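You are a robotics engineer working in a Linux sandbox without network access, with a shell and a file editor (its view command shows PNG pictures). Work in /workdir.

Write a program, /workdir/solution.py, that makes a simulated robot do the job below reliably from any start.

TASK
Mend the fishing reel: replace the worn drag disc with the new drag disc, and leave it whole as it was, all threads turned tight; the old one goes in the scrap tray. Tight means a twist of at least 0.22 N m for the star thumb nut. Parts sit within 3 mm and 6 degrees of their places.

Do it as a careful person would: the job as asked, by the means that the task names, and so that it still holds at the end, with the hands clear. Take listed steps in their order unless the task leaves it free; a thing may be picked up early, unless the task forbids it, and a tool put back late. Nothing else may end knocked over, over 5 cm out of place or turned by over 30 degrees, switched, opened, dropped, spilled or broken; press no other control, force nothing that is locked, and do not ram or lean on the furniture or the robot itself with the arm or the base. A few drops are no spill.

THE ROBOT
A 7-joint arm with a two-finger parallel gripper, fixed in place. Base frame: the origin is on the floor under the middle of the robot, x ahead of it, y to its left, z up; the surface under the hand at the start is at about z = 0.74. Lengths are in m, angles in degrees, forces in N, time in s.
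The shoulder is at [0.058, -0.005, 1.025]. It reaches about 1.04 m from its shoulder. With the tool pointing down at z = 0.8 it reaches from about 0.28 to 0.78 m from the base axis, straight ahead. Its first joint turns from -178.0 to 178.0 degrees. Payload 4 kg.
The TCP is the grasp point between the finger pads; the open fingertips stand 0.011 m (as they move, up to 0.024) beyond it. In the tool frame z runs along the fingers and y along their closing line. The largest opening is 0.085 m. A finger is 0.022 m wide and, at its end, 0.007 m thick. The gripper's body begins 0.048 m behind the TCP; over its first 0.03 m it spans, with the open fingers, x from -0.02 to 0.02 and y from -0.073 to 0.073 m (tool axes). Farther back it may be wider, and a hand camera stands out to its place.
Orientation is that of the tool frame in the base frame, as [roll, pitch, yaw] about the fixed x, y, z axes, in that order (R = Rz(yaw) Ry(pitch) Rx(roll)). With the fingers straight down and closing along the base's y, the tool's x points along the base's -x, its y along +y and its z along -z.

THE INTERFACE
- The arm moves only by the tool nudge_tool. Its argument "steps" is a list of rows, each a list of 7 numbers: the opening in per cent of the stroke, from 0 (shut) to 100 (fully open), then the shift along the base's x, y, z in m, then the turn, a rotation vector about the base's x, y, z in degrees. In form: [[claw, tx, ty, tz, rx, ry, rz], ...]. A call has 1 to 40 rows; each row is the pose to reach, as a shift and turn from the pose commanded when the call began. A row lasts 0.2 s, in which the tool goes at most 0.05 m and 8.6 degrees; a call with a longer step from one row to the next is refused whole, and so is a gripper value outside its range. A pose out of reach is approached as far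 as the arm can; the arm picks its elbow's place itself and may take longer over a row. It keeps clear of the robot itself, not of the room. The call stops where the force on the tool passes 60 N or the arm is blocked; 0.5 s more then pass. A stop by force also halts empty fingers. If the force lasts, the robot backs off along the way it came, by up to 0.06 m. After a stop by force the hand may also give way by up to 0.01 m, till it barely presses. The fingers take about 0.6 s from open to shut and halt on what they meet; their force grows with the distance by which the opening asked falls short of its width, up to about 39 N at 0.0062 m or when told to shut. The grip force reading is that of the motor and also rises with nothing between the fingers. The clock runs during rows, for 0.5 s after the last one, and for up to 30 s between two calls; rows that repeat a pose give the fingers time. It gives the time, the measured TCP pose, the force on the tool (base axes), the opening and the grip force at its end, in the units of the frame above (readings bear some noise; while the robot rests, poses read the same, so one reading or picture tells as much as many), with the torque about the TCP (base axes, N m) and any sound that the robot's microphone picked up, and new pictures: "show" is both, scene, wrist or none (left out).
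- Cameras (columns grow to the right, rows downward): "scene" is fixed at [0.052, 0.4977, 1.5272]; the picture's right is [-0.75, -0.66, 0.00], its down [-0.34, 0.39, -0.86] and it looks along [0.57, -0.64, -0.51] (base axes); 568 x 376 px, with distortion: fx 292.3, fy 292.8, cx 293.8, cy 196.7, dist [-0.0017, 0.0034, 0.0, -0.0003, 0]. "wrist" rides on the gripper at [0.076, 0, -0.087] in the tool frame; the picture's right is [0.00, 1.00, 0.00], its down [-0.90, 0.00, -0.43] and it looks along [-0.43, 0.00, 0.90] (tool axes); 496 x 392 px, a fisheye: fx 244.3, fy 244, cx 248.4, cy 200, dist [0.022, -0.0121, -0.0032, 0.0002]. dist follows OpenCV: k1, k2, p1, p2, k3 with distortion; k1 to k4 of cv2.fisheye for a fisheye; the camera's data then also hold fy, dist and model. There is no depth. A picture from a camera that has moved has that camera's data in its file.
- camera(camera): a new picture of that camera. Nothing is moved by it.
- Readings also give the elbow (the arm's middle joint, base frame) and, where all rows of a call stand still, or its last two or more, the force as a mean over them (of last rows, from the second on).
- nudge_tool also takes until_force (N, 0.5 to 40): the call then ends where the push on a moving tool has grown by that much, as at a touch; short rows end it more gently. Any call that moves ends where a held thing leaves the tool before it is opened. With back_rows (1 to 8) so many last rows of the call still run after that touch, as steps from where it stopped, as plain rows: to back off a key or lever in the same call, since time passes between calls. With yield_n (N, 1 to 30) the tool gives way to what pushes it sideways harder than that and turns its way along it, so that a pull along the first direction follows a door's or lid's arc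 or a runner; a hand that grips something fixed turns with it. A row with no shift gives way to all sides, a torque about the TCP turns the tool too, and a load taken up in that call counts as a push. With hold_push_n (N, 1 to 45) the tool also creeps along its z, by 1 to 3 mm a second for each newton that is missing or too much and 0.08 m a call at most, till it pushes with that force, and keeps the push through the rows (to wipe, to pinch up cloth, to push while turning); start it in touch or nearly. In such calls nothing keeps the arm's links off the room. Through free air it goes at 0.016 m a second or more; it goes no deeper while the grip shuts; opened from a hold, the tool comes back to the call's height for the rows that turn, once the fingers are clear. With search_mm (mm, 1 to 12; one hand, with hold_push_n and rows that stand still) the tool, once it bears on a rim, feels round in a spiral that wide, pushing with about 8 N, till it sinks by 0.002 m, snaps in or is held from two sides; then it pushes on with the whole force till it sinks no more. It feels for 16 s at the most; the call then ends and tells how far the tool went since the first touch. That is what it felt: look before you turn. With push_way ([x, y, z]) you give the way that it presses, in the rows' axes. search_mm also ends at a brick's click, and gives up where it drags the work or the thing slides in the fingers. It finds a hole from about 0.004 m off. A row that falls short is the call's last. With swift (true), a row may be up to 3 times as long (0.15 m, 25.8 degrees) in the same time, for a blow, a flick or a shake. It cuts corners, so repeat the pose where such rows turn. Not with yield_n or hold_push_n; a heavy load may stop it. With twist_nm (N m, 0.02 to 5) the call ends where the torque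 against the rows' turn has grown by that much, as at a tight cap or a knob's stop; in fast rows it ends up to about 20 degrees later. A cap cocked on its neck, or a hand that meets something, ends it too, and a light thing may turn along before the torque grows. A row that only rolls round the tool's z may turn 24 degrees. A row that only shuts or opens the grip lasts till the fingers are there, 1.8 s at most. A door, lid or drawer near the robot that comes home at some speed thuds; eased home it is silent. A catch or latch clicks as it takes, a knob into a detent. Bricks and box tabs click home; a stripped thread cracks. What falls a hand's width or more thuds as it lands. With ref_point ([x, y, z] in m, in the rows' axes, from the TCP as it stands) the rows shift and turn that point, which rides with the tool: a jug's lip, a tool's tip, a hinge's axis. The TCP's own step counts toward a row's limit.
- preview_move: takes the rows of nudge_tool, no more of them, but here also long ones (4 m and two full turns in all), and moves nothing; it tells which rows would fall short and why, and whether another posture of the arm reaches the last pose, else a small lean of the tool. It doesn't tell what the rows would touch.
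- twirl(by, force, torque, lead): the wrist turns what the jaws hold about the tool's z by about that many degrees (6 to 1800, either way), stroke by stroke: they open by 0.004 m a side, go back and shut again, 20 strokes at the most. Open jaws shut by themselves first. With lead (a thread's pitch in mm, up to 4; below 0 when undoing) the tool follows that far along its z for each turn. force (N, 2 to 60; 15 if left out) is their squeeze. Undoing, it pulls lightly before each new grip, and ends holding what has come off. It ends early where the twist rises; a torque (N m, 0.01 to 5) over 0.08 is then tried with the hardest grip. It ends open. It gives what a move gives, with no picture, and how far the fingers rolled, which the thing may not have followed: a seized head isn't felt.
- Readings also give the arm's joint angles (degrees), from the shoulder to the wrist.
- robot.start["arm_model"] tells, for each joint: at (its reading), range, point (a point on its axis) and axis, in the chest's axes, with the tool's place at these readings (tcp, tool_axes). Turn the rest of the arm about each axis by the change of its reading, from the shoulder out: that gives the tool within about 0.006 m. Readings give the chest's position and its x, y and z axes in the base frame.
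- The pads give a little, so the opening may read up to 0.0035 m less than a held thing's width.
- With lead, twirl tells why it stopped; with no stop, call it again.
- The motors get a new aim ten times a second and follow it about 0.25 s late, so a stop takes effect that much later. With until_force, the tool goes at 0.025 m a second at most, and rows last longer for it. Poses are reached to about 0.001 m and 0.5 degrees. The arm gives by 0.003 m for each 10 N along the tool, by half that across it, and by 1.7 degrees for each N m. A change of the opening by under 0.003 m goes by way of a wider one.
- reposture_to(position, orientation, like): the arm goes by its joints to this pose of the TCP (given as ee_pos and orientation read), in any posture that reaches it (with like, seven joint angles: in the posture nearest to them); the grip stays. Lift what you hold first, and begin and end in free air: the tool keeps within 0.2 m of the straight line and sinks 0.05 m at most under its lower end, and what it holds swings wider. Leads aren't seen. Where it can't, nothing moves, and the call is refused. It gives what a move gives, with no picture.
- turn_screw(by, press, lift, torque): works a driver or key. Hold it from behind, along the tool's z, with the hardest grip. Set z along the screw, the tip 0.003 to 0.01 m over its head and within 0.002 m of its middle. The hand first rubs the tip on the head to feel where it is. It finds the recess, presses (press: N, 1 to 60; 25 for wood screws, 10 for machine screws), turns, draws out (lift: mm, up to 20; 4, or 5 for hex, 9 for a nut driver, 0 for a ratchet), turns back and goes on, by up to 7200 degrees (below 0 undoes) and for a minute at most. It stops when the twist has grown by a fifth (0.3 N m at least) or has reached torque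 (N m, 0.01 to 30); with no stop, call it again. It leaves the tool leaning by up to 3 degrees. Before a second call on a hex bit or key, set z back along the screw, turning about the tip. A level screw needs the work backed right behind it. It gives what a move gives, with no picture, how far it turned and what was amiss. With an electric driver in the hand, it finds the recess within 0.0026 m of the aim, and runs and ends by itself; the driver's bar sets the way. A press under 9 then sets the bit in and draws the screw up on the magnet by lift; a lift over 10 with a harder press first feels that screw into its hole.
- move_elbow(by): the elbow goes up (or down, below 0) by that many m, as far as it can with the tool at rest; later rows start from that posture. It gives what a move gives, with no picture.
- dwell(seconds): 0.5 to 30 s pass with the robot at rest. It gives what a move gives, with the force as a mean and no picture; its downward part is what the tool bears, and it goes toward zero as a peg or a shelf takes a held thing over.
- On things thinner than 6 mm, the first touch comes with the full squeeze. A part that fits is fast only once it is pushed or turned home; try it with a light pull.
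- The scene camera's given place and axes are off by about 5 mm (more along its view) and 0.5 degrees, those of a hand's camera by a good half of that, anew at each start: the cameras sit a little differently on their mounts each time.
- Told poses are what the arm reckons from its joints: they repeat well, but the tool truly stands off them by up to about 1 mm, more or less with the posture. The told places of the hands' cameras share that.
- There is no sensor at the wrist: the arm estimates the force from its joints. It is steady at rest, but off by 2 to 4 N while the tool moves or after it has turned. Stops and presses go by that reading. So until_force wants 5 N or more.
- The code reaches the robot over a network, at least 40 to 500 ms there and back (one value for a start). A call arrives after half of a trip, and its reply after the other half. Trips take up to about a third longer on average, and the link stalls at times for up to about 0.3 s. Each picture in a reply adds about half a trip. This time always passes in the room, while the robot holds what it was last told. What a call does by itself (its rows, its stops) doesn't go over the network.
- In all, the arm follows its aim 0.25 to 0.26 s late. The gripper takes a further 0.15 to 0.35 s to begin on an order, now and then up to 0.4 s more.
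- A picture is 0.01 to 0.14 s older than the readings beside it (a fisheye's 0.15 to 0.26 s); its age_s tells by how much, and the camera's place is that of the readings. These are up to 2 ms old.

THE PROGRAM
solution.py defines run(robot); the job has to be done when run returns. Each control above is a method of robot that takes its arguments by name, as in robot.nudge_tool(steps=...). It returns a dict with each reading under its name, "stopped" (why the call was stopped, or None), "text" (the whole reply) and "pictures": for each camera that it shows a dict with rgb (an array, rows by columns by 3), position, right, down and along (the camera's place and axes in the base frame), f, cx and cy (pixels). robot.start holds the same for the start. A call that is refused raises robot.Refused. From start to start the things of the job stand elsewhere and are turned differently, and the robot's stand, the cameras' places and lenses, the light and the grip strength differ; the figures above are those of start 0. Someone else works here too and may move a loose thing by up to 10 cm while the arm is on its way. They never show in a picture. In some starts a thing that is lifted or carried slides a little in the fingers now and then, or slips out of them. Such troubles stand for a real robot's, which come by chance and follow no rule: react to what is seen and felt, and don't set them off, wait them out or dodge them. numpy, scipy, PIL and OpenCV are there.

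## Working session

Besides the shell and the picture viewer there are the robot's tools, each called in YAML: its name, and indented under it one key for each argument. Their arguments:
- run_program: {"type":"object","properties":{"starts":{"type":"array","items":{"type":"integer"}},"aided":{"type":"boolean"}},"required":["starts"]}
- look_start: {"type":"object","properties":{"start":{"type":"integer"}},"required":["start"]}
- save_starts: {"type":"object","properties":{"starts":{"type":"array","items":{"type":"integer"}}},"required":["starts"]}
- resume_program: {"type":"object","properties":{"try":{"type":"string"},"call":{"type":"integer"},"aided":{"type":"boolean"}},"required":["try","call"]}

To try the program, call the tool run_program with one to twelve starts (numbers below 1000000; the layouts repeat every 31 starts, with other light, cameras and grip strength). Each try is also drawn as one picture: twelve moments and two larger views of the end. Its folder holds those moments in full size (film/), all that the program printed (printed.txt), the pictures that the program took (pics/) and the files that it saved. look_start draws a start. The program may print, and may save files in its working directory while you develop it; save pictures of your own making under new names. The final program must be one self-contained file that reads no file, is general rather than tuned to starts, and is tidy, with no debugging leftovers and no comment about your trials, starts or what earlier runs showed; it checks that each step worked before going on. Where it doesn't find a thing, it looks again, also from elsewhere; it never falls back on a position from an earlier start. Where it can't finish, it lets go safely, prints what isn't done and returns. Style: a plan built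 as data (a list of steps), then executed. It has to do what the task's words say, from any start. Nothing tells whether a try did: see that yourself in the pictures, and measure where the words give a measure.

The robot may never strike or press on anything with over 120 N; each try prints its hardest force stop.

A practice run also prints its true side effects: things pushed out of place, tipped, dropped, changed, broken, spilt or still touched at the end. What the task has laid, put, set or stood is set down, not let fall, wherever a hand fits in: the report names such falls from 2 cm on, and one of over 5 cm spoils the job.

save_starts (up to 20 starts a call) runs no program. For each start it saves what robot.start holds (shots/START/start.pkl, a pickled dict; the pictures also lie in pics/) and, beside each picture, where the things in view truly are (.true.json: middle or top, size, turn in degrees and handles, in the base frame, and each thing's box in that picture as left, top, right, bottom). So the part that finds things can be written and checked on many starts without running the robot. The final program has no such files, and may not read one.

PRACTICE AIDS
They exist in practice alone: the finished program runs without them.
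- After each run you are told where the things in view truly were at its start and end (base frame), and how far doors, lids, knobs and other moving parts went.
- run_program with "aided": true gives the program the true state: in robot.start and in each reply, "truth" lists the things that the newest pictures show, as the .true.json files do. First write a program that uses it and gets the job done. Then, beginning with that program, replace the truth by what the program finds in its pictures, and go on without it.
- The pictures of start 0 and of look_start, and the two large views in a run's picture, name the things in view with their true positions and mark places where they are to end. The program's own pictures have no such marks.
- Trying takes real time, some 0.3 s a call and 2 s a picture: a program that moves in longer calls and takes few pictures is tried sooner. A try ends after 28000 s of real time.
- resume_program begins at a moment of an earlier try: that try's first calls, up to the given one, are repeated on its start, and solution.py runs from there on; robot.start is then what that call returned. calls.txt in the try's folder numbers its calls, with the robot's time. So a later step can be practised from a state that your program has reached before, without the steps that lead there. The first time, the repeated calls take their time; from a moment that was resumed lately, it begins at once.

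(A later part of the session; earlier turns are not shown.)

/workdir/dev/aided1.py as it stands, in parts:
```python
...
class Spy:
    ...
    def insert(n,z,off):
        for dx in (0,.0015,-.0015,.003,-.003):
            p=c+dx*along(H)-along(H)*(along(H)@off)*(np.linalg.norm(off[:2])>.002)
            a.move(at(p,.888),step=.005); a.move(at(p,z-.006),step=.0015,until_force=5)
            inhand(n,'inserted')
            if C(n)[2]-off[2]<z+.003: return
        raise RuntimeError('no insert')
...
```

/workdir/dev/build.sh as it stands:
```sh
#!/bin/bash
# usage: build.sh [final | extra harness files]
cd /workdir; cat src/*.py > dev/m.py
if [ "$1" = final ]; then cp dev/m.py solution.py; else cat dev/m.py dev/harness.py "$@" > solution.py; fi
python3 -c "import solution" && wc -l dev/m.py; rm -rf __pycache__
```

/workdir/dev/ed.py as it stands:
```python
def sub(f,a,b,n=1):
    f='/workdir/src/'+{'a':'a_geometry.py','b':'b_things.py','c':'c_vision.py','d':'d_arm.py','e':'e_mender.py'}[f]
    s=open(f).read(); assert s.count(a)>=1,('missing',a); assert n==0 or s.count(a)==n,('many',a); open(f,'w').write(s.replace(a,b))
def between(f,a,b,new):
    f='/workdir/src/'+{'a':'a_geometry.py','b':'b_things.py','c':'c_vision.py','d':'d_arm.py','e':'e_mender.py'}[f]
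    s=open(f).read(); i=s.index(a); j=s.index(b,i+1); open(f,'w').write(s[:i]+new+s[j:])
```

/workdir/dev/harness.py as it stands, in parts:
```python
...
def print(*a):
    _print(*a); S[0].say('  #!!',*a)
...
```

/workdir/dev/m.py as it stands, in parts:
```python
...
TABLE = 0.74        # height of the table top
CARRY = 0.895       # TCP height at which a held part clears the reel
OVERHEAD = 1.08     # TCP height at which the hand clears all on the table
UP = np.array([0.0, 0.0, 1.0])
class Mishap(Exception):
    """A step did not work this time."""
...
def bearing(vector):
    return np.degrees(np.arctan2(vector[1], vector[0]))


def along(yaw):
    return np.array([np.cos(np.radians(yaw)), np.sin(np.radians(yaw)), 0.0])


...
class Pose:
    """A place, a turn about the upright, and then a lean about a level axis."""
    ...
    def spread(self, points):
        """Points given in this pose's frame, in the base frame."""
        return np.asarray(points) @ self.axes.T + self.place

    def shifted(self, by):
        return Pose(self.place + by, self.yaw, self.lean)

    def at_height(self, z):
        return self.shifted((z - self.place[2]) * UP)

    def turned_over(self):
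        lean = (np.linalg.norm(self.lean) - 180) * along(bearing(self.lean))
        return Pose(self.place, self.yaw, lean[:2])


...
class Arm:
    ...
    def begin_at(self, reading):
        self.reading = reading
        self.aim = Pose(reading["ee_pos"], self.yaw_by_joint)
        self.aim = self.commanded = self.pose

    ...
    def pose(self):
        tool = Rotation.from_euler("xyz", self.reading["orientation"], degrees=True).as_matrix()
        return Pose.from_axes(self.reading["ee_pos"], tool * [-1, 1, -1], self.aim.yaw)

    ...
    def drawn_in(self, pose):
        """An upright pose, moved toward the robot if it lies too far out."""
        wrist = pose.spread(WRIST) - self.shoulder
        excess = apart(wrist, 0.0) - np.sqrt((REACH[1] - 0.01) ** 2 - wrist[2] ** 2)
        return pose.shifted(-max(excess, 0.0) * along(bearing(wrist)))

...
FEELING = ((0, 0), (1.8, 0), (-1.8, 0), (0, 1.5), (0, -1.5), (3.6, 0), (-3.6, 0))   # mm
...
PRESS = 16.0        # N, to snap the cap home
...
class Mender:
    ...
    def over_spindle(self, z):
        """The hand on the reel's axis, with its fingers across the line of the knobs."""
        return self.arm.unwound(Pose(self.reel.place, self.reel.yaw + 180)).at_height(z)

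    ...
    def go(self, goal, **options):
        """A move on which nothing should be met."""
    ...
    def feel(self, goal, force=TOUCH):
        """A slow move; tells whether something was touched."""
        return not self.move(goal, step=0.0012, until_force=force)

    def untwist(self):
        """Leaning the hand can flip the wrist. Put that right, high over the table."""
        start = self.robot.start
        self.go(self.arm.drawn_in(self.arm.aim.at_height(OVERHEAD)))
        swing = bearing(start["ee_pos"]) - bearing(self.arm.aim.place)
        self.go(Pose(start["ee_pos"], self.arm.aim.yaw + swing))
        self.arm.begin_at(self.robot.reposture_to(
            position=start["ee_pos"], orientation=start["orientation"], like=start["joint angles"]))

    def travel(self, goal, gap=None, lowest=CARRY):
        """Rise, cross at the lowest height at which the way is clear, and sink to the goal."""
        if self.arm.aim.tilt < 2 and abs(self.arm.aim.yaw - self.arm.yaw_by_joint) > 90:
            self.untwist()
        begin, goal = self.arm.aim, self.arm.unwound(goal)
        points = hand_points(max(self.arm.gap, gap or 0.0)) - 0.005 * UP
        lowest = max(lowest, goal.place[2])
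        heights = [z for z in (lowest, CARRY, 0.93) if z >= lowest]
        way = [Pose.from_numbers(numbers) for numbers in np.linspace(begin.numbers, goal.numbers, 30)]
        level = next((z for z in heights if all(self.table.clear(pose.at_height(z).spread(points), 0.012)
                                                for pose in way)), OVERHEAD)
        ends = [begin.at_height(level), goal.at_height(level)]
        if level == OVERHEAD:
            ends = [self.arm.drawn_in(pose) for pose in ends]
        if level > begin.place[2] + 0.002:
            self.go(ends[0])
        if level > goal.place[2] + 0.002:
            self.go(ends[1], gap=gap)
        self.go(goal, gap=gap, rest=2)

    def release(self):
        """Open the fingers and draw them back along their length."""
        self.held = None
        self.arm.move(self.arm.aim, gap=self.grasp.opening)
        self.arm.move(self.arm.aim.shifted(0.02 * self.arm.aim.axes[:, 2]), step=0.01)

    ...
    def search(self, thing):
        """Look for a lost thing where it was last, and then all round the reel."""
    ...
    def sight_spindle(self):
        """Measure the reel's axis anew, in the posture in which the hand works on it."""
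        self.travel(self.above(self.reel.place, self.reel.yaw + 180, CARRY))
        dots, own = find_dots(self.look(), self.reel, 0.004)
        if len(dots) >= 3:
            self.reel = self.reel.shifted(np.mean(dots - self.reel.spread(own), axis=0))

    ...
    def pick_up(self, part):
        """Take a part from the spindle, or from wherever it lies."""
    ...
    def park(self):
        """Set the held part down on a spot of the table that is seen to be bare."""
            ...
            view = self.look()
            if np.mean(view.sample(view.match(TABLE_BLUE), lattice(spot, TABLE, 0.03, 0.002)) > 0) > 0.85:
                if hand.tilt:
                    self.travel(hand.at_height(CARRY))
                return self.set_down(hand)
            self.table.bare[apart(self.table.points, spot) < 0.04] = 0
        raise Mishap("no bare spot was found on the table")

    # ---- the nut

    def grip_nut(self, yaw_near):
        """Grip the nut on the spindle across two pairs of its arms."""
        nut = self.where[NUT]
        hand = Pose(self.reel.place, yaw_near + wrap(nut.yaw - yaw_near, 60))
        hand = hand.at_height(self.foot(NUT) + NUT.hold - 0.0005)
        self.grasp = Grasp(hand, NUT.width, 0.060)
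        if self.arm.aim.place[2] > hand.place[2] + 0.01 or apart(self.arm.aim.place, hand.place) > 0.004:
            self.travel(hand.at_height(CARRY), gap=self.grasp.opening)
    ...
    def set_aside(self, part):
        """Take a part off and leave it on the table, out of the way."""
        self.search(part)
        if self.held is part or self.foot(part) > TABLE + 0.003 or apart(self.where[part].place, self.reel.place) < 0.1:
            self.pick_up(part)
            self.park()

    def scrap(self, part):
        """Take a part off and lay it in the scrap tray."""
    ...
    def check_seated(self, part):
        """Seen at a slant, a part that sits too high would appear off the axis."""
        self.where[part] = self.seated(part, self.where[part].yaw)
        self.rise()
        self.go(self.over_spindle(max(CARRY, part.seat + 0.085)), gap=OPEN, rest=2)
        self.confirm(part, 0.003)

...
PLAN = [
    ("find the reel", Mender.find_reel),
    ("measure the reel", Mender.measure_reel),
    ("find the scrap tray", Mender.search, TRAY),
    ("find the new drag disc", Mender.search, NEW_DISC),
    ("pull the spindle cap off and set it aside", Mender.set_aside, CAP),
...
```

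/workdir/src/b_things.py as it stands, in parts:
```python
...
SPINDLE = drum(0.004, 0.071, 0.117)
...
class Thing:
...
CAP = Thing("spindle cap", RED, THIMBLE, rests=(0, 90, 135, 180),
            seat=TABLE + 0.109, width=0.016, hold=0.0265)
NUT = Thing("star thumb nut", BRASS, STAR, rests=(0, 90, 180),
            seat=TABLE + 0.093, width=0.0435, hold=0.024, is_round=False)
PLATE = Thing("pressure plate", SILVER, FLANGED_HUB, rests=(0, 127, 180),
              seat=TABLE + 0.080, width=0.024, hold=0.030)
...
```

run_program:
  starts: [7,13,14,4,18,19]
  aided: true

```text
start 7: the program ran to its end; ended at 546 s after 292 calls; force stops 0; side effects: none; picture: runs/020_start7/film.png
truly, at the start (base frame, m): reel spool middle [0.629, 0.375, 0.799], turned -45.0 degrees; new drag disc middle [0.487, 0.453, 0.744], turned 65.0 degrees; pressure plate middle [0.629, 0.375, 0.826], turned -45.0 degrees; star thumb nut middle [0.629, 0.375, 0.839], turned -45.0 degrees; spindle cap middle [0.629, 0.375, 0.856], turned -45.0 degrees; worn drag disc middle [0.629, 0.375, 0.815], turned -45.0 degrees; reel scrap top [0.686, 0.165, 0.744], turned -50.0 degrees; scrap tray middle [0.686, 0.165, 0.751], turned -50.0 degrees
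truly, at the end (base frame, m): reel spool middle [0.629, 0.375, 0.799], turned -45.0 degrees; new drag disc middle [0.487, 0.453, 0.744], turned 65.0 degrees; pressure plate middle [0.629, 0.375, 0.826], turned -45.0 degrees; star thumb nut middle [0.629, 0.375, 0.839], turned -45.0 degrees; spindle cap middle [0.629, 0.375, 0.856], turned 172.0 degrees; worn drag disc middle [0.629, 0.375, 0.815], turned -45.0 degrees; reel scrap top [0.686, 0.165, 0.744], turned -50.0 degrees; scrap tray middle [0.686, 0.165, 0.751], turned -50.0 degrees
FAKE spindle cap
FAKE spindle cap
Trouble in the step 'put the spindle cap back and press it home': the spindle cap did not go on the spindle
Trouble in the step 'put the spindle cap back and press it home': the spindle cap is not where it should be
The reel is mended, and the worn disc lies in the scrap tray.
cpu 27 calls 292 clock 545.4

start 13: the program ran to its end; ended at 421 s after 226 calls; force stops 0; side effects: none; picture: runs/020_start13/film.png
truly, at the start (base frame, m): reel spool middle [0.56, -0.03, 0.799], turned -90.0 degrees; new drag disc middle [0.581, 0.135, 0.744], turned 148.0 degrees; pressure plate middle [0.56, -0.03, 0.826], turned -90.0 degrees; star thumb nut middle [0.56, -0.03, 0.839], turned -90.0 degrees; spindle cap middle [0.56, -0.03, 0.856], turned -90.0 degrees; worn drag disc middle [0.56, -0.03, 0.815], turned -90.0 degrees; reel scrap top [0.456, -0.239, 0.744], turned -72.0 degrees; scrap tray middle [0.456, -0.239, 0.751], turned -72.0 degrees
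truly, at the end (base frame, m): reel spool middle [0.56, -0.03, 0.799], turned -90.0 degrees; new drag disc middle [0.581, 0.135, 0.744], turned 148.0 degrees; pressure plate middle [0.56, -0.03, 0.826], turned -90.0 degrees; star thumb nut middle [0.56, -0.03, 0.839], turned -90.0 degrees; spindle cap middle [0.56, -0.03, 0.856], turned 35.0 degrees; worn drag disc middle [0.56, -0.03, 0.815], turned -90.0 degrees; reel scrap top [0.456, -0.239, 0.744], turned -72.0 degrees; reel leaflet middle [0.815, -0.163, 0.873], turned -73.0 degrees; scrap tray middle [0.456, -0.239, 0.751], turned -72.0 degrees
FAKE spindle cap
FAKE spindle cap
Trouble in the step 'put the spindle cap back and press it home': the spindle cap did not go on the spindle
The reel is mended, and the worn disc lies in the scrap tray.
cpu 22 calls 226 clock 420.6

start 14: the program ran to its end; ended at 383 s after 203 calls; force stops 0; side effects: none; picture: runs/020_start14/film.png
truly, at the start (base frame, m): reel spool middle [0.558, 0.375, 0.799], turned -45.0 degrees; new drag disc middle [0.376, 0.468, 0.744], turned 4.0 degrees; pressure plate middle [0.558, 0.375, 0.826], turned -45.0 degrees; star thumb nut middle [0.558, 0.375, 0.839], turned -45.0 degrees; spindle cap middle [0.558, 0.375, 0.856], turned -45.0 degrees; worn drag disc middle [0.558, 0.375, 0.815], turned -45.0 degrees; reel scrap top [0.574, 0.175, 0.744], turned -71.0 degrees; scrap tray middle [0.574, 0.175, 0.751], turned -71.0 degrees
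truly, at the end (base frame, m): reel spool middle [0.558, 0.375, 0.799], turned -45.0 degrees; new drag disc middle [0.376, 0.468, 0.744], turned 4.0 degrees; pressure plate middle [0.558, 0.375, 0.826], turned -45.0 degrees; star thumb nut middle [0.558, 0.375, 0.839], turned -45.0 degrees; spindle cap middle [0.558, 0.375, 0.856], turned 103.0 degrees; worn drag disc middle [0.558, 0.375, 0.815], turned -45.0 degrees; reel scrap top [0.574, 0.175, 0.744], turned -71.0 degrees; scrap tray middle [0.574, 0.175, 0.751], turned -71.0 degrees; reel leaflet middle [0.822, 0.523, 0.873], turned -27.0 degrees
FAKE spindle cap
FAKE spindle cap
The reel is mended, and the worn disc lies in the scrap tray.
cpu 18 calls 203 clock 382.5

start 4: the program ran to its end; ended at 395 s after 231 calls; force stops 0; side effects: none; picture: runs/020_start4/film.png
truly, at the start (base frame, m): reel spool middle [0.61, -0.18, 0.799], turned -90.0 degrees; new drag disc middle [0.398, -0.216, 0.744], turned 124.0 degrees; pressure plate middle [0.61, -0.18, 0.826], turned -90.0 degrees; star thumb nut middle [0.61, -0.18, 0.839], turned -90.0 degrees; spindle cap middle [0.61, -0.18, 0.856], turned -90.0 degrees; worn drag disc middle [0.61, -0.18, 0.815], turned -90.0 degrees; reel scrap top [0.625, -0.418, 0.744], turned -110.0 degrees; coil pin middle [0.565, 0.255, 0.768], turned -90.0 degrees; mosquito coil middle [0.645, 0.255, 0.778], turned -90.0 degrees; coil rest middle [0.61, 0.255, 0.761], turned -90.0 degrees
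truly, at the end (base frame, m): reel spool middle [0.61, -0.18, 0.799], turned -90.0 degrees; new drag disc middle [0.398, -0.216, 0.744], turned 124.0 degrees; pressure plate middle [0.61, -0.18, 0.826], turned -90.0 degrees; star thumb nut middle [0.61, -0.18, 0.839], turned -90.0 degrees; spindle cap middle [0.61, -0.18, 0.856], turned -21.0 degrees; reel scrap top [0.625, -0.418, 0.744], turned -110.0 degrees; scrap tray middle [0.625, -0.418, 0.751], turned -110.0 degrees; reel leaflet middle [0.932, -0.273, 0.873], turned -88.0 degrees
FAKE spindle cap
FAKE spindle cap
Trouble in the step 'put the spindle cap back and press it home': the spindle cap did not go on the spindle
The reel is mended, and the worn disc lies in the scrap tray.
cpu 21 calls 231 clock 395.2

start 18: the program ran to its end; ended at 342 s after 229 calls; force stops 0; side effects: none; picture: runs/020_start18/film.png
truly, at the start (base frame, m): reel spool middle [0.56, -0.13, 0.799], turned -90.0 degrees; new drag disc middle [0.635, -0.019, 0.744], turned 33.0 degrees; pressure plate middle [0.56, -0.13, 0.826], turned -90.0 degrees; star thumb nut middle [0.56, -0.13, 0.839], turned -90.0 degrees; spindle cap middle [0.56, -0.13, 0.856], turned -90.0 degrees; worn drag disc middle [0.56, -0.13, 0.815], turned -90.0 degrees; reel scrap top [0.487, -0.291, 0.744], turned -118.0 degrees; coil pin middle [0.515, 0.305, 0.768], turned -90.0 degrees; mosquito coil middle [0.595, 0.305, 0.778], turned -90.0 degrees; coil rest middle [0.56, 0.305, 0.761], turned -90.0 degrees
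truly, at the end (base frame, m): reel spool middle [0.56, -0.13, 0.799], turned -90.0 degrees; new drag disc middle [0.635, -0.019, 0.744], turned 33.0 degrees; pressure plate middle [0.56, -0.13, 0.826], turned -90.0 degrees; star thumb nut middle [0.56, -0.13, 0.839], turned -90.0 degrees; spindle cap middle [0.56, -0.13, 0.856], turned 12.0 degrees; reel scrap top [0.487, -0.291, 0.744], turned -118.0 degrees; scrap tray middle [0.487, -0.291, 0.751], turned -118.0 degrees; reel leaflet middle [0.884, -0.06, 0.873], turned -85.0 degrees
FAKE spindle cap
FAKE spindle cap
Trouble in the step 'put the spindle cap back and press it home': the spindle cap did not go on the spindle
The reel is mended, and the worn disc lies in the scrap tray.
cpu 20 calls 229 clock 341.7

start 19: the program ran to its end; ended at 293 s after 179 calls; force stops 0; side effects: none; picture: runs/020_start19/film.png
truly, at the start (base frame, m): reel spool middle [0.558, 0.375, 0.799], turned -45.0 degrees; new drag disc middle [0.456, 0.52, 0.744], turned -16.0 degrees; pressure plate middle [0.558, 0.375, 0.826], turned -45.0 degrees; star thumb nut middle [0.558, 0.375, 0.839], turned -45.0 degrees; spindle cap middle [0.558, 0.375, 0.856], turned -45.0 degrees; worn drag disc middle [0.558, 0.375, 0.815], turned -45.0 degrees; reel scrap top [0.667, 0.164, 0.744], turned -55.0 degrees; scrap tray middle [0.667, 0.164, 0.751], turned -55.0 degrees
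truly, at the end (base frame, m): reel spool middle [0.558, 0.375, 0.799], turned -45.0 degrees; new drag disc middle [0.456, 0.52, 0.744], turned -16.0 degrees; pressure plate middle [0.558, 0.375, 0.826], turned -45.0 degrees; star thumb nut middle [0.558, 0.375, 0.839], turned -45.0 degrees; spindle cap middle [0.558, 0.375, 0.856], turned 78.0 degrees; reel scrap top [0.667, 0.164, 0.744], turned -55.0 degrees; reel leaflet middle [0.793, 0.547, 0.873], turned -62.0 degrees; scrap tray middle [0.667, 0.164, 0.751], turned -55.0 degrees
FAKE spindle cap
FAKE spindle cap
The reel is mended, and the worn disc lies in the scrap tray.
cpu 16 calls 179 clock 293.1
```

```bash
cd /workdir; for r in 7 13 14 4 18 19; do echo == $r; grep "  # found\|#!!\|False\|untwist\|set_down>feel" runs/020_start$r/log.txt | tail -n +3| cut -c1-150 ; done
```

```text
== 7
73 set_down>feel [0.5153, 0.2792, 0.7673] [-180.0, -0.2, 44.9] F [-1.9, 0.8, 0.0] T 0.0 g 0.016 j 22 50 -16 87 17 45 0 ['stopped in row 16: the force 
  #!! FAKE spindle cap
  # grasp spindle cap [509.65 287.78 766.47 299.86 -34.69 -19.91] pitch 140 False 0.016
88 set_down>feel [0.4786, 0.3089, 0.7605] [180.0, -69.6, 119.7] F [-0.3, 2.4, 1.6] T 0.12 g 0.0156 j -21 92 -60 74 1 62 113 ['stopped in row 15: the f
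  # found spindle cap at [463.5  330.75 747.99] tilt 90 err [-0.5  -0.25 -0.01] true tilt 86 dyaw -18
  #!! FAKE spindle cap
  # grasp spindle cap [457.44 341.25 764.1  120.   -43.3  -25.  ] pitch -40 False 0.016
117 set_down>feel [0.5084, 0.2808, 0.7657] [-179.9, 40.0, -59.8] F [-1.9, 1.0, -0.2] T 0.04 g 0.0156 j 10 58 -1 82 -42 62 -43 ['stopped in row 16: the
  # found spindle cap at [502.88 296.62 747.5 ] tilt 180 err [-0.12 -0.38 -0.  ] true tilt 180 dyaw -18
  # grasp spindle cap [494.02 311.96 759.05 120.   -60.62 -35.  ] pitch -110 False 0.016
140 set_down>feel [0.5095, 0.279, 0.7656] [180.0, 39.9, -60.1] F [0.3, 0.2, 0.0] T 0.0 g 0.0152 j 10 58 -1 82 -42 62 -43 ['stopped in row 17: the forc
  # found spindle cap at [506.25 298.88 747.96] tilt 90 err [ 0.25 -0.12 -0.04] true tilt 86 dyaw -29
  # grasp spindle cap [500.19 309.38 764.07 120.   -43.3  -25.  ] pitch -40 False 0.016
168 set_down>feel [0.5082, 0.2807, 0.7655] [179.9, 40.0, -60.3] F [-0.8, -0.1, 0.1] T -0.02 g 0.0156 j 16 58 8 82 -49 66 -39 ['stopped in row 17: the 
  # found spindle cap at [492.75 305.5  748.  ] tilt 90 err [-0.25 -0.5   0.  ] true tilt 86 dyaw 28
  #!! Trouble in the step 'put the spindle cap back and press it home': the spindle cap did not go on the spindle
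  # found spindle cap at [492.75 305.5  748.  ] tilt 90 err [-0.25 -0.5   0.  ] true tilt 86 dyaw 28
  # grasp spindle cap [486.69 316.   764.11 120.   -43.3  -25.  ] pitch -40 False 0.016
210 set_down>feel [0.5081, 0.2813, 0.7653] [-179.9, 40.0, -60.2] F [1.0, 0.1, 1.1] T 0.11 g 0.016 j 24 60 22 83 -60 74 -33 ['stopped in row 17: the fo
  # found spindle cap at [498.38 297.38 747.5 ] tilt 0 err [-0.62  0.38 -0.  ] true tilt 0 dyaw 22
  #!! Trouble in the step 'put the spindle cap back and press it home': the spindle cap is not where it should be
  # found spindle cap at [354.72 264.1  747.5 ] tilt 0 err [-0.28  0.1  -0.  ] true tilt 0 dyaw -9
  #!! The reel is mended, and the worn disc lies in the scrap tray.
  #!! cpu 27 calls 292 clock 545.4
== 13
73 set_down>feel [0.4211, -0.028, 0.7675] [-179.9, -0.2, -0.2] F [-1.2, 0.1, -0.3] T -0.01 g 0.016 j -13 36 -11 122 17 23 -12 ['stopped in row 14: the
  #!! FAKE spindle cap
  # grasp spindle cap [421.34 -33.44 767.51 105.06  38.63  10.39] pitch 140 False 0.016
88 set_down>feel [0.4261, 0.0241, 0.7595] [-179.7, -69.5, -105.2] F [-0.7, -0.9, 2.1] T -0.14 g 0.0156 j 46 74 21 83 23 82 -150 ['stopped in row 15: t
  # found spindle cap at [414.  -19.  747.5] tilt 0 err [ 1.  0. -0.] true tilt 0 dyaw 1
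  #!! FAKE spindle cap
  # grasp spindle cap [414.   -28.98 766.47  90.    40.     0.  ] pitch 140 False 0.016
120 set_down>feel [0.427, 0.0248, 0.76] [-179.8, -69.6, -105.1] F [-0.7, -0.2, 2.0] T 0.15 g 0.0156 j 52 76 32 83 14 79 -142 ['stopped in row 14: the 
  # found spindle cap at [423.75  20.13 747.5 ] tilt 180 err [ 0.75  0.13 -0.  ] true tilt 180 dyaw 22
  # grasp spindle cap [423.75  37.83 759.05  90.   -70.    -0.  ] pitch -110 False 0.016
143 set_down>feel [0.4213, -0.0296, 0.7652] [-179.9, 40.1, -89.9] F [0.9, -0.7, 1.1] T 0.03 g 0.0156 j -42 51 -14 110 -32 47 -31 ['stopped in row 16: 
  # found spindle cap at [430.75 -10.75 747.92] tilt 90 err [ 0.75  0.25 -0.08] true tilt 90 dyaw 26
  # grasp spindle cap [432.14  -2.85 765.81  80.   -49.24   8.68] pitch -40 False 0.016
171 set_down>feel [0.4228, -0.03, 0.765] [-179.8, 40.1, -84.8] F [0.6, -0.7, 0.5] T 0.22 g 0.0156 j -29 50 3 108 -41 57 -19 ['stopped in row 17: the f
  # found spindle cap at [423.62 -16.12 747.5 ] tilt 0 err [ 0.62 -0.13 -0.  ] true tilt 0 dyaw 24
  #!! Trouble in the step 'put the spindle cap back and press it home': the spindle cap did not go on the spindle
  # found spindle cap at [423.5 -16.  747.5] tilt 0 err [ 0.5  0.  -0. ] true tilt 0 dyaw 24
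  #!! The reel is mended, and the worn disc lies in the scrap tray.
  #!! cpu 22 calls 226 clock 420.6
== 14
97 set_down>feel [0.4484, 0.2806, 0.767] [180.0, 0.1, 45.2] F [0.5, 1.0, 1.9] T 0.1 g 0.0159 j 17 48 -30 99 34 42 -19 ['stopped in row 15: the force o
  #!! FAKE spindle cap
  # grasp spindle cap [444.54 288.66 766.47 299.8  -34.71 -19.88] pitch 140 False 0.016
113 set_down>feel [0.422, 0.3146, 0.7601] [179.7, -69.5, -60.0] F [-0.2, -1.2, 1.8] T -0.05 g 0.0155 j 74 78 10 64 39 91 -146 ['stopped in row 15: the
  # found spindle cap at [446.38 279.38 747.5 ] tilt 0 err [ 0.38  0.37 -0.  ] true tilt 0 dyaw 6
  #!! FAKE spindle cap
  # grasp spindle cap [441.38 288.02 766.47 300.   -34.64 -20.  ] pitch 140 False 0.016
137 set_down>feel [0.421, 0.3145, 0.7604] [-179.4, -69.5, -60.5] F [0.2, -0.8, 0.4] T 0.03 g 0.0159 j 73 78 8 64 41 92 -148 ['stopped in row 15: the f
  # found spindle cap at [430.88 294.5  747.96] tilt 90 err [ 0.88 -0.5   0.46] true tilt 90 dyaw 29
  # grasp spindle cap [424.81 305.   764.07 120.   -43.3  -25.  ] pitch -40 False 0.016
165 set_down>feel [0.4115, 0.3161, 0.7655] [-180.0, 40.0, -45.0] F [0.5, -0.4, 0.7] T 0.07 g 0.0155 j 2 61 -31 90 -13 52 -58 ['stopped in row 16: the 
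  # found spindle cap at [401.   327.62 747.5 ] tilt 0 err [ 1.    0.62 -0.  ] true tilt 0 dyaw 2
  #!! The reel is mended, and the worn disc lies in the scrap tray.
  #!! cpu 18 calls 203 clock 382.5
== 4
73 set_down>feel [0.4704, -0.1499, 0.7667] [-179.9, -0.1, -15.0] F [-0.3, 1.4, 1.6] T -0.09 g 0.0159 j -20 40 0 108 -1 31 6 ['stopped in row 15: the f
  #!! FAKE spindle cap
  # grasp spindle cap [ 474.62 -140.6   766.47  239.99  -34.64   20.01] pitch 140 False 0.016
88 set_down>feel [0.4646, -0.1703, 0.7605] [-179.9, -69.5, 74.8] F [-0.5, 1.4, 2.2] T -0.12 g 0.0157 j -73 81 -38 76 -15 75 134 ['stopped in row 15: t
  # found spindle cap at [ 470.   -143.62  747.98] tilt 90 err [ 2.    0.38 -0.02] true tilt 86 dyaw -20
  #!! FAKE spindle cap
  # grasp spindle cap [ 473.12 -135.04  766.1   250.    -37.59   13.68] pitch 50 False 0.016
118 set_down>feel [0.468, -0.1686, 0.7641] [179.7, -50.0, 85.2] F [0.5, -1.0, 0.6] T -0.05 g 0.0159 j -64 69 -33 80 -8 68 131 ['stopped in row 16: the
  # found spindle cap at [ 469.38 -151.62  747.5 ] tilt 180 err [ 1.37 -0.62 -0.  ] true tilt 180 dyaw -22
  # grasp spindle cap [ 469.38 -161.61  766.47   90.     40.      0.  ] pitch 140 False 0.016
144 set_down>feel [0.4755, -0.1295, 0.7606] [-179.9, -69.5, -105.0] F [1.3, 0.7, 1.8] T -0.25 g 0.0157 j 45 82 48 89 10 61 -126 ['stopped in row 15: t
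  # found spindle cap at [ 460.38 -186.12  747.97] tilt 90 err [ 1.37 -0.13 -0.03] true tilt 86 dyaw 24
  # grasp spindle cap [ 464.52 -174.73  764.08   70.    -46.98   17.1 ] pitch -40 False 0.016
180 set_down>feel [0.4683, -0.1661, 0.7656] [-179.9, 40.0, -94.9] F [-1.5, -0.3, 0.6] T 0.02 g 0.0157 j -23 61 36 89 -57 84 -12 ['stopped in row 16: t
  # found spindle cap at [ 468.88 -153.12  747.5 ] tilt 0 err [ 0.87 -0.12 -0.  ] true tilt 0 dyaw 20
  #!! Trouble in the step 'put the spindle cap back and press it home': the spindle cap did not go on the spindle
  # found spindle cap at [ 468.88 -153.    747.5 ] tilt 0 err [ 0.87  0.   -0.  ] true tilt 0 dyaw 20
  #!! The reel is mended, and the worn disc lies in the scrap tray.
  #!! cpu 21 calls 231 clock 395.2
== 18
80 set_down>feel [0.4161, -0.1116, 0.767] [-179.8, -0.1, -0.3] F [0.0, -1.5, 0.4] T 0.0 g 0.0159 j -35 39 -24 120 32 28 -14 ['stopped in row 15: the f
  #!! FAKE spindle cap
  # grasp spindle cap [ 418.04 -101.6   766.47  255.24  -38.68   10.19] pitch 140 False 0.016
95 set_down>feel [0.4107, -0.1009, 0.7607] [179.8, -69.1, 75.1] F [-1.6, 0.8, 2.0] T -0.34 g 0.0156 j -90 94 -63 96 17 60 110 ['stopped in row 15: the
  # found spindle cap at [414.12 -71.88 747.92] tilt 90 err [ 0.13  0.12 -0.08] true tilt 90 dyaw 29
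  #!! FAKE spindle cap
  # grasp spindle cap [417.25 -63.29 766.04 250.   -37.59  13.68] pitch 50 False 0.016
124 set_down>feel [0.4144, -0.1304, 0.7649] [-179.8, -50.0, 84.8] F [-0.8, -1.3, 0.1] T -0.08 g 0.0159 j -80 77 -58 94 19 61 109 ['stopped in row 15: 
  # found spindle cap at [ 413.75 -114.87  747.5 ] tilt 180 err [-0.25 -0.87 -0.  ] true tilt 180 dyaw -23
  # grasp spindle cap [ 411.17 -124.52  766.47   75.     38.64  -10.35] pitch 140 False 0.016
150 set_down>feel [0.4214, -0.0757, 0.7608] [179.9, -69.3, -104.9] F [0.2, -0.1, 1.4] T -0.04 g 0.0159 j 40 72 24 95 29 68 -151 ['stopped in row 14: t
  # found spindle cap at [417.88 -95.75 747.92] tilt 90 err [-0.12  0.25 -0.08] true tilt 86 dyaw -23
  # grasp spindle cap [ 414.75 -104.33  766.04   70.     37.59  -13.68] pitch 50 False 0.016
178 set_down>feel [0.4227, -0.0945, 0.7645] [179.6, -49.8, -109.8] F [2.4, -1.2, 0.0] T -0.32 g 0.0156 j 33 59 26 104 23 53 -142 ['stopped in row 16: 
  # found spindle cap at [ 415.38 -111.    747.5 ] tilt 0 err [ 0.38 -1.   -0.  ] true tilt 0 dyaw -13
  #!! Trouble in the step 'put the spindle cap back and press it home': the spindle cap did not go on the spindle
  # found spindle cap at [ 415.5  -110.88  747.5 ] tilt 0 err [ 0.5  -0.88 -0.  ] true tilt 0 dyaw -13
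  #!! The reel is mended, and the worn disc lies in the scrap tray.
  #!! cpu 20 calls 229 clock 341.7
== 19
72 set_down>feel [0.4487, 0.2779, 0.7669] [-179.9, -0.1, 44.8] F [0.8, 0.6, -0.3] T 0.04 g 0.016 j 41 44 8 100 -9 37 18 ['stopped in row 16: the force
  #!! FAKE spindle cap
  # grasp spindle cap [457.05 272.17 766.47 150.28  19.83  34.74] pitch 140 False 0.016
87 set_down>feel [0.4221, 0.3123, 0.7613] [179.3, -69.8, -59.3] F [-0.1, 0.6, 2.0] T -0.04 g 0.0156 j 91 87 52 66 3 82 -122 ['stopped in row 12: the f
  # found spindle cap at [440.87 277.5  747.5 ] tilt 0 err [ 0.87 -0.5  -0.  ] true tilt 0 dyaw -10
  #!! FAKE spindle cap
  # grasp spindle cap [447.94 270.44 766.47 135.    28.28  28.28] pitch 140 False 0.016
110 set_down>feel [0.4227, 0.3125, 0.7606] [-179.9, -69.6, -60.0] F [-0.1, 1.0, 0.7] T 0.03 g 0.0156 j 90 85 48 66 6 81 -124 ['stopped in row 13: the 
  # found spindle cap at [442.37 287.62 747.9 ] tilt 90 err [ 0.37 -0.37  0.4 ] true tilt 90 dyaw 28
  # grasp spindle cap [437.81 295.54 766.02 300.   -34.64 -20.  ] pitch 50 False 0.016
138 set_down>feel [0.4621, 0.2647, 0.7638] [-180.0, -50.0, 134.9] F [0.5, -0.7, 0.6] T -0.04 g 0.0156 j -12 74 -45 75 1 67 119 ['stopped in row 17: th
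  # found spindle cap at [450.37 275.63 747.5 ] tilt 0 err [ 0.37  0.63 -0.  ] true tilt 0 dyaw 26
  #!! The reel is mended, and the worn disc lies in the scrap tray.
  #!! cpu 16 calls 179 clock 293.1
```

```bash
cd /workdir/dev; cat > /tmp/e1.py <<'E'
import sys; sys.path.insert(0,'/workdir/dev')
from ed import *
between('e','    def untwist(','    def travel(','''    def untwist(self):
        """Bring the arm into its usual posture, high over the near side of the table."""
        way = bearing(self.arm.aim.place - self.arm.shoulder)
        home = Pose(self.arm.shoulder + 0.4 * along(way), self.arm.aim.yaw).at_height(1.11)
        self.go(self.arm.drawn_in(self.arm.aim.at_height(OVERHEAD)))
        self.go(home)
        self.arm.begin_at(self.robot.reposture_to(
            position=home.place.tolist(), orientation=[180, 0, way], like=[way, 13, 0, 80, 0, 87, 0]))

''')
sub('e','''        self.park()
        self.lost.add(part)
        raise Mishap(f"the {part.name} did not go on the spindle")''','''        self.park()
        self.lost.add(part)
        raise Mishap(f"the {part.name} did not go on the spindle")''')
between('e','''        self.pick_up(part)
        if not self.grasp.square:''','''        self.park()
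        self.lost.add(part)
        raise Mishap(f"the {part.name} did not go''','''        self.hold_square(part)
        self.sight_spindle()
        top = self.over_spindle(TABLE + SPINDLE[:, 2].max() + part.hold + 0.004)
        self.travel(top.at_height(CARRY))
        for x, y in FEELING:
            hand = Pose(top.spread([x / 1000, y / 1000, 0]), top.yaw)
            self.go(hand, step=0.01, rest=1)
            touched = self.feel(hand.at_height(rest + part.hold - 0.009))
            if touched and self.arm.pose.place[2] < rest + part.hold + 0.004:
                if part is CAP:
                    self.feel(self.arm.aim.shifted(-0.012 * UP), PRESS)
                self.where[part] = top.at_height(rest + part.height / 2)
                self.release()
                return None if part is NUT else self.check_seated(part)
            self.go(hand, step=0.005)
''')
sub('e','''    # ---- the nut
''','''    def hold_square(self, part):
        """Pick a part up; if it lay awkwardly, set it upright on the table and take it anew."""
        for _ in range(4):
            self.pick_up(part)
            if self.grasp.square:
                return
            self.park()
        raise Mishap(f"the {part.name} does not stay upright")

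    # ---- the nut
''')
E
python3 /tmp/e1.py
cat > x_flip2.py <<'E'

def fake_flip(m,part):
    m.search(part)
    m.where[part]=m.where[part].turned_over(); print('FAKE',part.name)
    g=Thing.girth; Thing.girth=property(lambda s:-g.fget(s))
    try:
        m.pick_up(part); Thing.girth=g; m.in_hand=m.in_hand.turned_over(); m.park()
    except Mishap as e: print('fake failed',e); m.lost.add(part)
    Thing.girth=g
PLAN[6:6]=[('f',fake_flip,NUT)]
PLAN[8:8]=[('f',fake_flip,PLATE)]
TRIES=4
E
cd ..; dev/build.sh dev/x_flip2.py
```

```text
1272 dev/m.py
```

run_program:
  starts: [24,28,29,15,20,22]
  aided: true

```text
start 24: the program ran to its end; ended at 424 s after 232 calls; force stops 0; side effects: none; picture: runs/021_start24/film.png
truly, at the start (base frame, m): reel spool middle [0.56, -0.03, 0.799], turned -90.0 degrees; new drag disc middle [0.476, 0.091, 0.744], turned -103.0 degrees; pressure plate middle [0.56, -0.03, 0.826], turned -90.0 degrees; star thumb nut middle [0.56, -0.03, 0.839], turned -90.0 degrees; spindle cap middle [0.56, -0.03, 0.856], turned -90.0 degrees; worn drag disc middle [0.56, -0.03, 0.815], turned -90.0 degrees; reel scrap top [0.585, -0.261, 0.744], turned -111.0 degrees; reel leaflet middle [0.784, 0.018, 0.873], turned -85.0 degrees
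truly, at the end (base frame, m): reel spool middle [0.56, -0.03, 0.799], turned -90.0 degrees; new drag disc middle [0.476, 0.091, 0.744], turned -103.0 degrees; pressure plate middle [0.56, -0.03, 0.826], turned -88.0 degrees; star thumb nut middle [0.335, -0.25, 0.762], turned -161.0 degrees; spindle cap middle [0.412, -0.03, 0.747], turned -91.0 degrees; worn drag disc middle [0.56, -0.03, 0.815], turned -88.0 degrees; reel scrap top [0.585, -0.261, 0.744], turned -111.0 degrees; reel leaflet middle [0.784, 0.018, 0.873], turned -85.0 degrees; mosquito coil middle [0.595, 0.405, 0.778], turned -90.0 degrees; coil pin middle [0.515, 0.405, 0.768], turned -90.0 degrees; coil rest middle [0.56, 0.405, 0.761], turned -90.0 degrees
FAKE star thumb nut
fake failed the arm did not arrive (out of reach)
Trouble in the step 'lift the pressure plate off and set it aside': the fingers met something on their way to the pressure plate
Trouble in the step 'lift the pressure plate off and set it aside': the arm did not arrive (out of reach)
Trouble in the step 'lift the pressure plate off and set it aside': the arm did not arrive (out of reach)
Trouble in the step 'lift the pressure plate off and set it aside': the arm did not arrive (out of reach)
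Not done: lift the pressure plate off and set it aside; f; lay the worn drag disc in the scrap tray; put the new drag disc on; put the pressure plate back; put the star thumb nut back and turn it tight; put the spindle cap back and press it home; take the hand away
cpu 14 calls 232 clock 423.9

start 28: the program ran to its end; ended at 991 s after 473 calls; force stops 0; side effects: none; picture: runs/021_start28/film.png
truly, at the start (base frame, m): reel spool middle [0.558, 0.375, 0.799], turned -45.0 degrees; new drag disc middle [0.383, 0.38, 0.744], turned 148.0 degrees; pressure plate middle [0.558, 0.375, 0.826], turned -45.0 degrees; star thumb nut middle [0.558, 0.375, 0.839], turned -45.0 degrees; spindle cap middle [0.558, 0.375, 0.856], turned -45.0 degrees; worn drag disc middle [0.558, 0.375, 0.815], turned -45.0 degrees; reel scrap top [0.679, 0.201, 0.744], turned -23.0 degrees
truly, at the end (base frame, m): reel spool middle [0.558, 0.375, 0.799], turned -45.0 degrees; new drag disc middle [0.559, 0.375, 0.815], turned 153.0 degrees; pressure plate middle [0.559, 0.375, 0.826], turned -45.0 degrees; star thumb nut middle [0.558, 0.375, 0.839], turned -49.0 degrees; spindle cap middle [0.558, 0.375, 0.856], turned -69.0 degrees; worn drag disc middle [0.68, 0.202, 0.748], turned -45.0 degrees; reel scrap top [0.679, 0.201, 0.744], turned -24.0 degrees; reel leaflet middle [0.784, 0.509, 0.873], turned -45.0 degrees; scrap tray middle [0.679, 0.201, 0.751], turned -24.0 degrees
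Trouble in the step 'unscrew the star thumb nut and set it aside': the star thumb nut slipped out of the fingers
FAKE star thumb nut
FAKE pressure plate
fake failed there is no room to grip the pressure plate
Trouble in the step 'put the new drag disc on': the new drag disc slipped out of the fingers
TWIST [0.35, 0.35, 0.64] 0.47 0.71 0.0433 0.833
The reel is mended, and the worn disc lies in the scrap tray.
cpu 36 calls 473 clock 990.6

start 29: the program ran to its end; ended at 1907 s after 769 calls; force stops 0; side effects: none; picture: runs/021_start29/film.png
truly, at the start (base frame, m): reel spool middle [0.629, 0.304, 0.799], turned -45.0 degrees; new drag disc middle [0.504, 0.413, 0.744], turned 176.0 degrees; pressure plate middle [0.629, 0.304, 0.826], turned -45.0 degrees; star thumb nut middle [0.629, 0.304, 0.839], turned -45.0 degrees; spindle cap middle [0.629, 0.304, 0.856], turned -45.0 degrees; worn drag disc middle [0.629, 0.304, 0.815], turned -45.0 degrees; reel scrap top [0.756, 0.122, 0.744], turned -48.0 degrees
truly, at the end (base frame, m): reel spool middle [0.629, 0.305, 0.799], turned -65.0 degrees; new drag disc middle [0.629, 0.305, 0.815], turned 76.0 degrees; pressure plate middle [0.63, 0.305, 0.826], turned -168.0 degrees; star thumb nut middle [0.63, 0.305, 0.839], turned 45.0 degrees; spindle cap middle [0.52, 0.207, 0.747], turned -45.0 degrees; worn drag disc middle [0.758, 0.124, 0.748], turned 30.0 degrees; reel scrap top [0.756, 0.123, 0.744], turned -49.0 degrees; scrap tray middle [0.756, 0.123, 0.751], turned -49.0 degrees; reel leaflet middle [0.882, 0.415, 0.873], turned -29.0 degrees
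FAKE star thumb nut
fake failed the star thumb nut slipped out of the fingers
FAKE pressure plate
fake failed there is no room to grip the pressure plate
Trouble in the step 'put the star thumb nut back and turn it tight': the fingers missed the star thumb nut
Trouble in the step 'put the star thumb nut back and turn it tight': the nut did not become tight
Trouble in the step 'put the star thumb nut back and turn it tight': the nut did not become tight
Trouble in the step 'put the star thumb nut back and turn it tight': the nut did not become tight
Not done: put the star thumb nut back and turn it tight; put the spindle cap back and press it home; take the hand away
cpu 32 calls 769 clock 1907.3

start 15: the program ran to its end; ended at 1002 s after 436 calls; force stops 0; side effects: none; picture: runs/021_start15/film.png
truly, at the start (base frame, m): reel spool middle [0.558, 0.375, 0.799], turned -45.0 degrees; new drag disc middle [0.421, 0.343, 0.744], turned -28.0 degrees; pressure plate middle [0.558, 0.375, 0.826], turned -45.0 degrees; star thumb nut middle [0.558, 0.375, 0.839], turned -45.0 degrees; spindle cap middle [0.558, 0.375, 0.856], turned -45.0 degrees; worn drag disc middle [0.558, 0.375, 0.815], turned -45.0 degrees; reel scrap top [0.533, 0.204, 0.744], turned -82.0 degrees; scrap tray middle [0.533, 0.204, 0.751], turned -82.0 degrees
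truly, at the end (base frame, m): reel spool middle [0.558, 0.375, 0.799], turned -45.0 degrees; new drag disc middle [0.558, 0.376, 0.815], turned -28.0 degrees; pressure plate middle [0.558, 0.376, 0.826], turned -45.0 degrees; star thumb nut middle [0.558, 0.375, 0.839], turned -176.0 degrees; spindle cap middle [0.558, 0.375, 0.856], turned -45.0 degrees; worn drag disc middle [0.535, 0.205, 0.748], turned -60.0 degrees; reel scrap top [0.533, 0.204, 0.744], turned -82.0 degrees; scrap tray middle [0.533, 0.204, 0.751], turned -82.0 degrees; reel leaflet middle [0.708, 0.625, 0.873], turned -66.0 degrees
FAKE star thumb nut
FAKE pressure plate
fake failed there is no room to grip the pressure plate
TWIST [0.42, 0.53, 0.49] 0.64 0.76 0.0436 0.833
The reel is mended, and the worn disc lies in the scrap tray.
cpu 29 calls 436 clock 1002.1

start 20: the program ran to its end; ended at 972 s after 426 calls; force stops 0; side effects: none; picture: runs/021_start20/film.png
truly, at the start (base frame, m): reel spool middle [0.558, 0.375, 0.799], turned -45.0 degrees; new drag disc middle [0.454, 0.457, 0.744], turned -173.0 degrees; pressure plate middle [0.558, 0.375, 0.826], turned -45.0 degrees; star thumb nut middle [0.558, 0.375, 0.839], turned -45.0 degrees; spindle cap middle [0.558, 0.375, 0.856], turned -45.0 degrees; worn drag disc middle [0.558, 0.375, 0.815], turned -45.0 degrees; reel scrap top [0.428, 0.308, 0.744], turned -151.0 degrees; scrap tray middle [0.428, 0.308, 0.751], turned -151.0 degrees; coil pin middle [0.219, 0.651, 0.768], turned -45.0 degrees
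truly, at the end (base frame, m): reel spool middle [0.558, 0.375, 0.799], turned -45.0 degrees; pressure plate middle [0.559, 0.376, 0.826], turned -45.0 degrees; star thumb nut middle [0.558, 0.375, 0.839], turned -173.0 degrees; spindle cap middle [0.558, 0.375, 0.856], turned -45.0 degrees; worn drag disc middle [0.429, 0.309, 0.748], turned 0.0 degrees; reel scrap top [0.428, 0.308, 0.744], turned -151.0 degrees; scrap tray middle [0.428, 0.308, 0.751], turned -151.0 degrees; reel leaflet middle [0.775, 0.549, 0.873], turned -30.0 degrees
FAKE star thumb nut
fake failed the star thumb nut slipped out of the fingers
FAKE pressure plate
fake failed there is no room to grip the pressure plate
Trouble in the step 'put the star thumb nut back and turn it tight': the star thumb nut slipped out of the fingers
TWIST [0.62, 0.44, 0.52] 0.61 0.76 0.0435 0.833
The reel is mended, and the worn disc lies in the scrap tray.
cpu 29 calls 426 clock 972.2

start 22: the program ran to its end; ended at 706 s after 385 calls; force stops 0; side effects: none; picture: runs/021_start22/film.png
truly, at the start (base frame, m): reel spool middle [0.558, 0.375, 0.799], turned -45.0 degrees; new drag disc middle [0.395, 0.36, 0.744], turned 178.0 degrees; pressure plate middle [0.558, 0.375, 0.826], turned -45.0 degrees; star thumb nut middle [0.558, 0.375, 0.839], turned -45.0 degrees; spindle cap middle [0.558, 0.375, 0.856], turned -45.0 degrees; worn drag disc middle [0.558, 0.375, 0.815], turned -45.0 degrees; reel scrap top [0.535, 0.217, 0.744], turned -46.0 degrees; coil pin middle [0.219, 0.651, 0.768], turned -45.0 degrees; mosquito coil middle [0.275, 0.707, 0.778], turned -45.0 degrees; coil rest middle [0.251, 0.682, 0.761], turned -45.0 degrees
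truly, at the end (base frame, m): reel spool middle [0.558, 0.375, 0.799], turned -45.0 degrees; pressure plate middle [0.559, 0.375, 0.826], turned 18.0 degrees; star thumb nut middle [0.558, 0.375, 0.839], turned -128.0 degrees; spindle cap middle [0.399, 0.267, 0.747], turned -45.0 degrees; worn drag disc middle [0.541, 0.214, 0.748], turned -43.0 degrees; reel scrap top [0.539, 0.213, 0.744], turned -44.0 degrees; reel leaflet middle [0.746, 0.488, 0.873], turned -41.0 degrees; scrap tray middle [0.539, 0.213, 0.751], turned -44.0 degrees
FAKE star thumb nut
Trouble in the step 'lift the pressure plate off and set it aside': the pressure plate slipped out of the fingers
FAKE pressure plate
fake failed the pressure plate is not where it should be
Trouble in the step 'put the pressure plate back': the pressure plate slipped out of the fingers
Trouble in the step 'put the star thumb nut back and turn it tight': the star thumb nut slipped out of the fingers
Trouble in the step 'put the star thumb nut back and turn it tight': the fingers missed the star thumb nut
Trouble in the step 'put the star thumb nut back and turn it tight': there is no room to grip the star thumb nut
Trouble in the step 'put the star thumb nut back and turn it tight': there is no room to grip the star thumb nut
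Not done: put the star thumb nut back and turn it tight; put the spindle cap back and press it home; take the hand away
cpu 41 calls 385 clock 705.4
```

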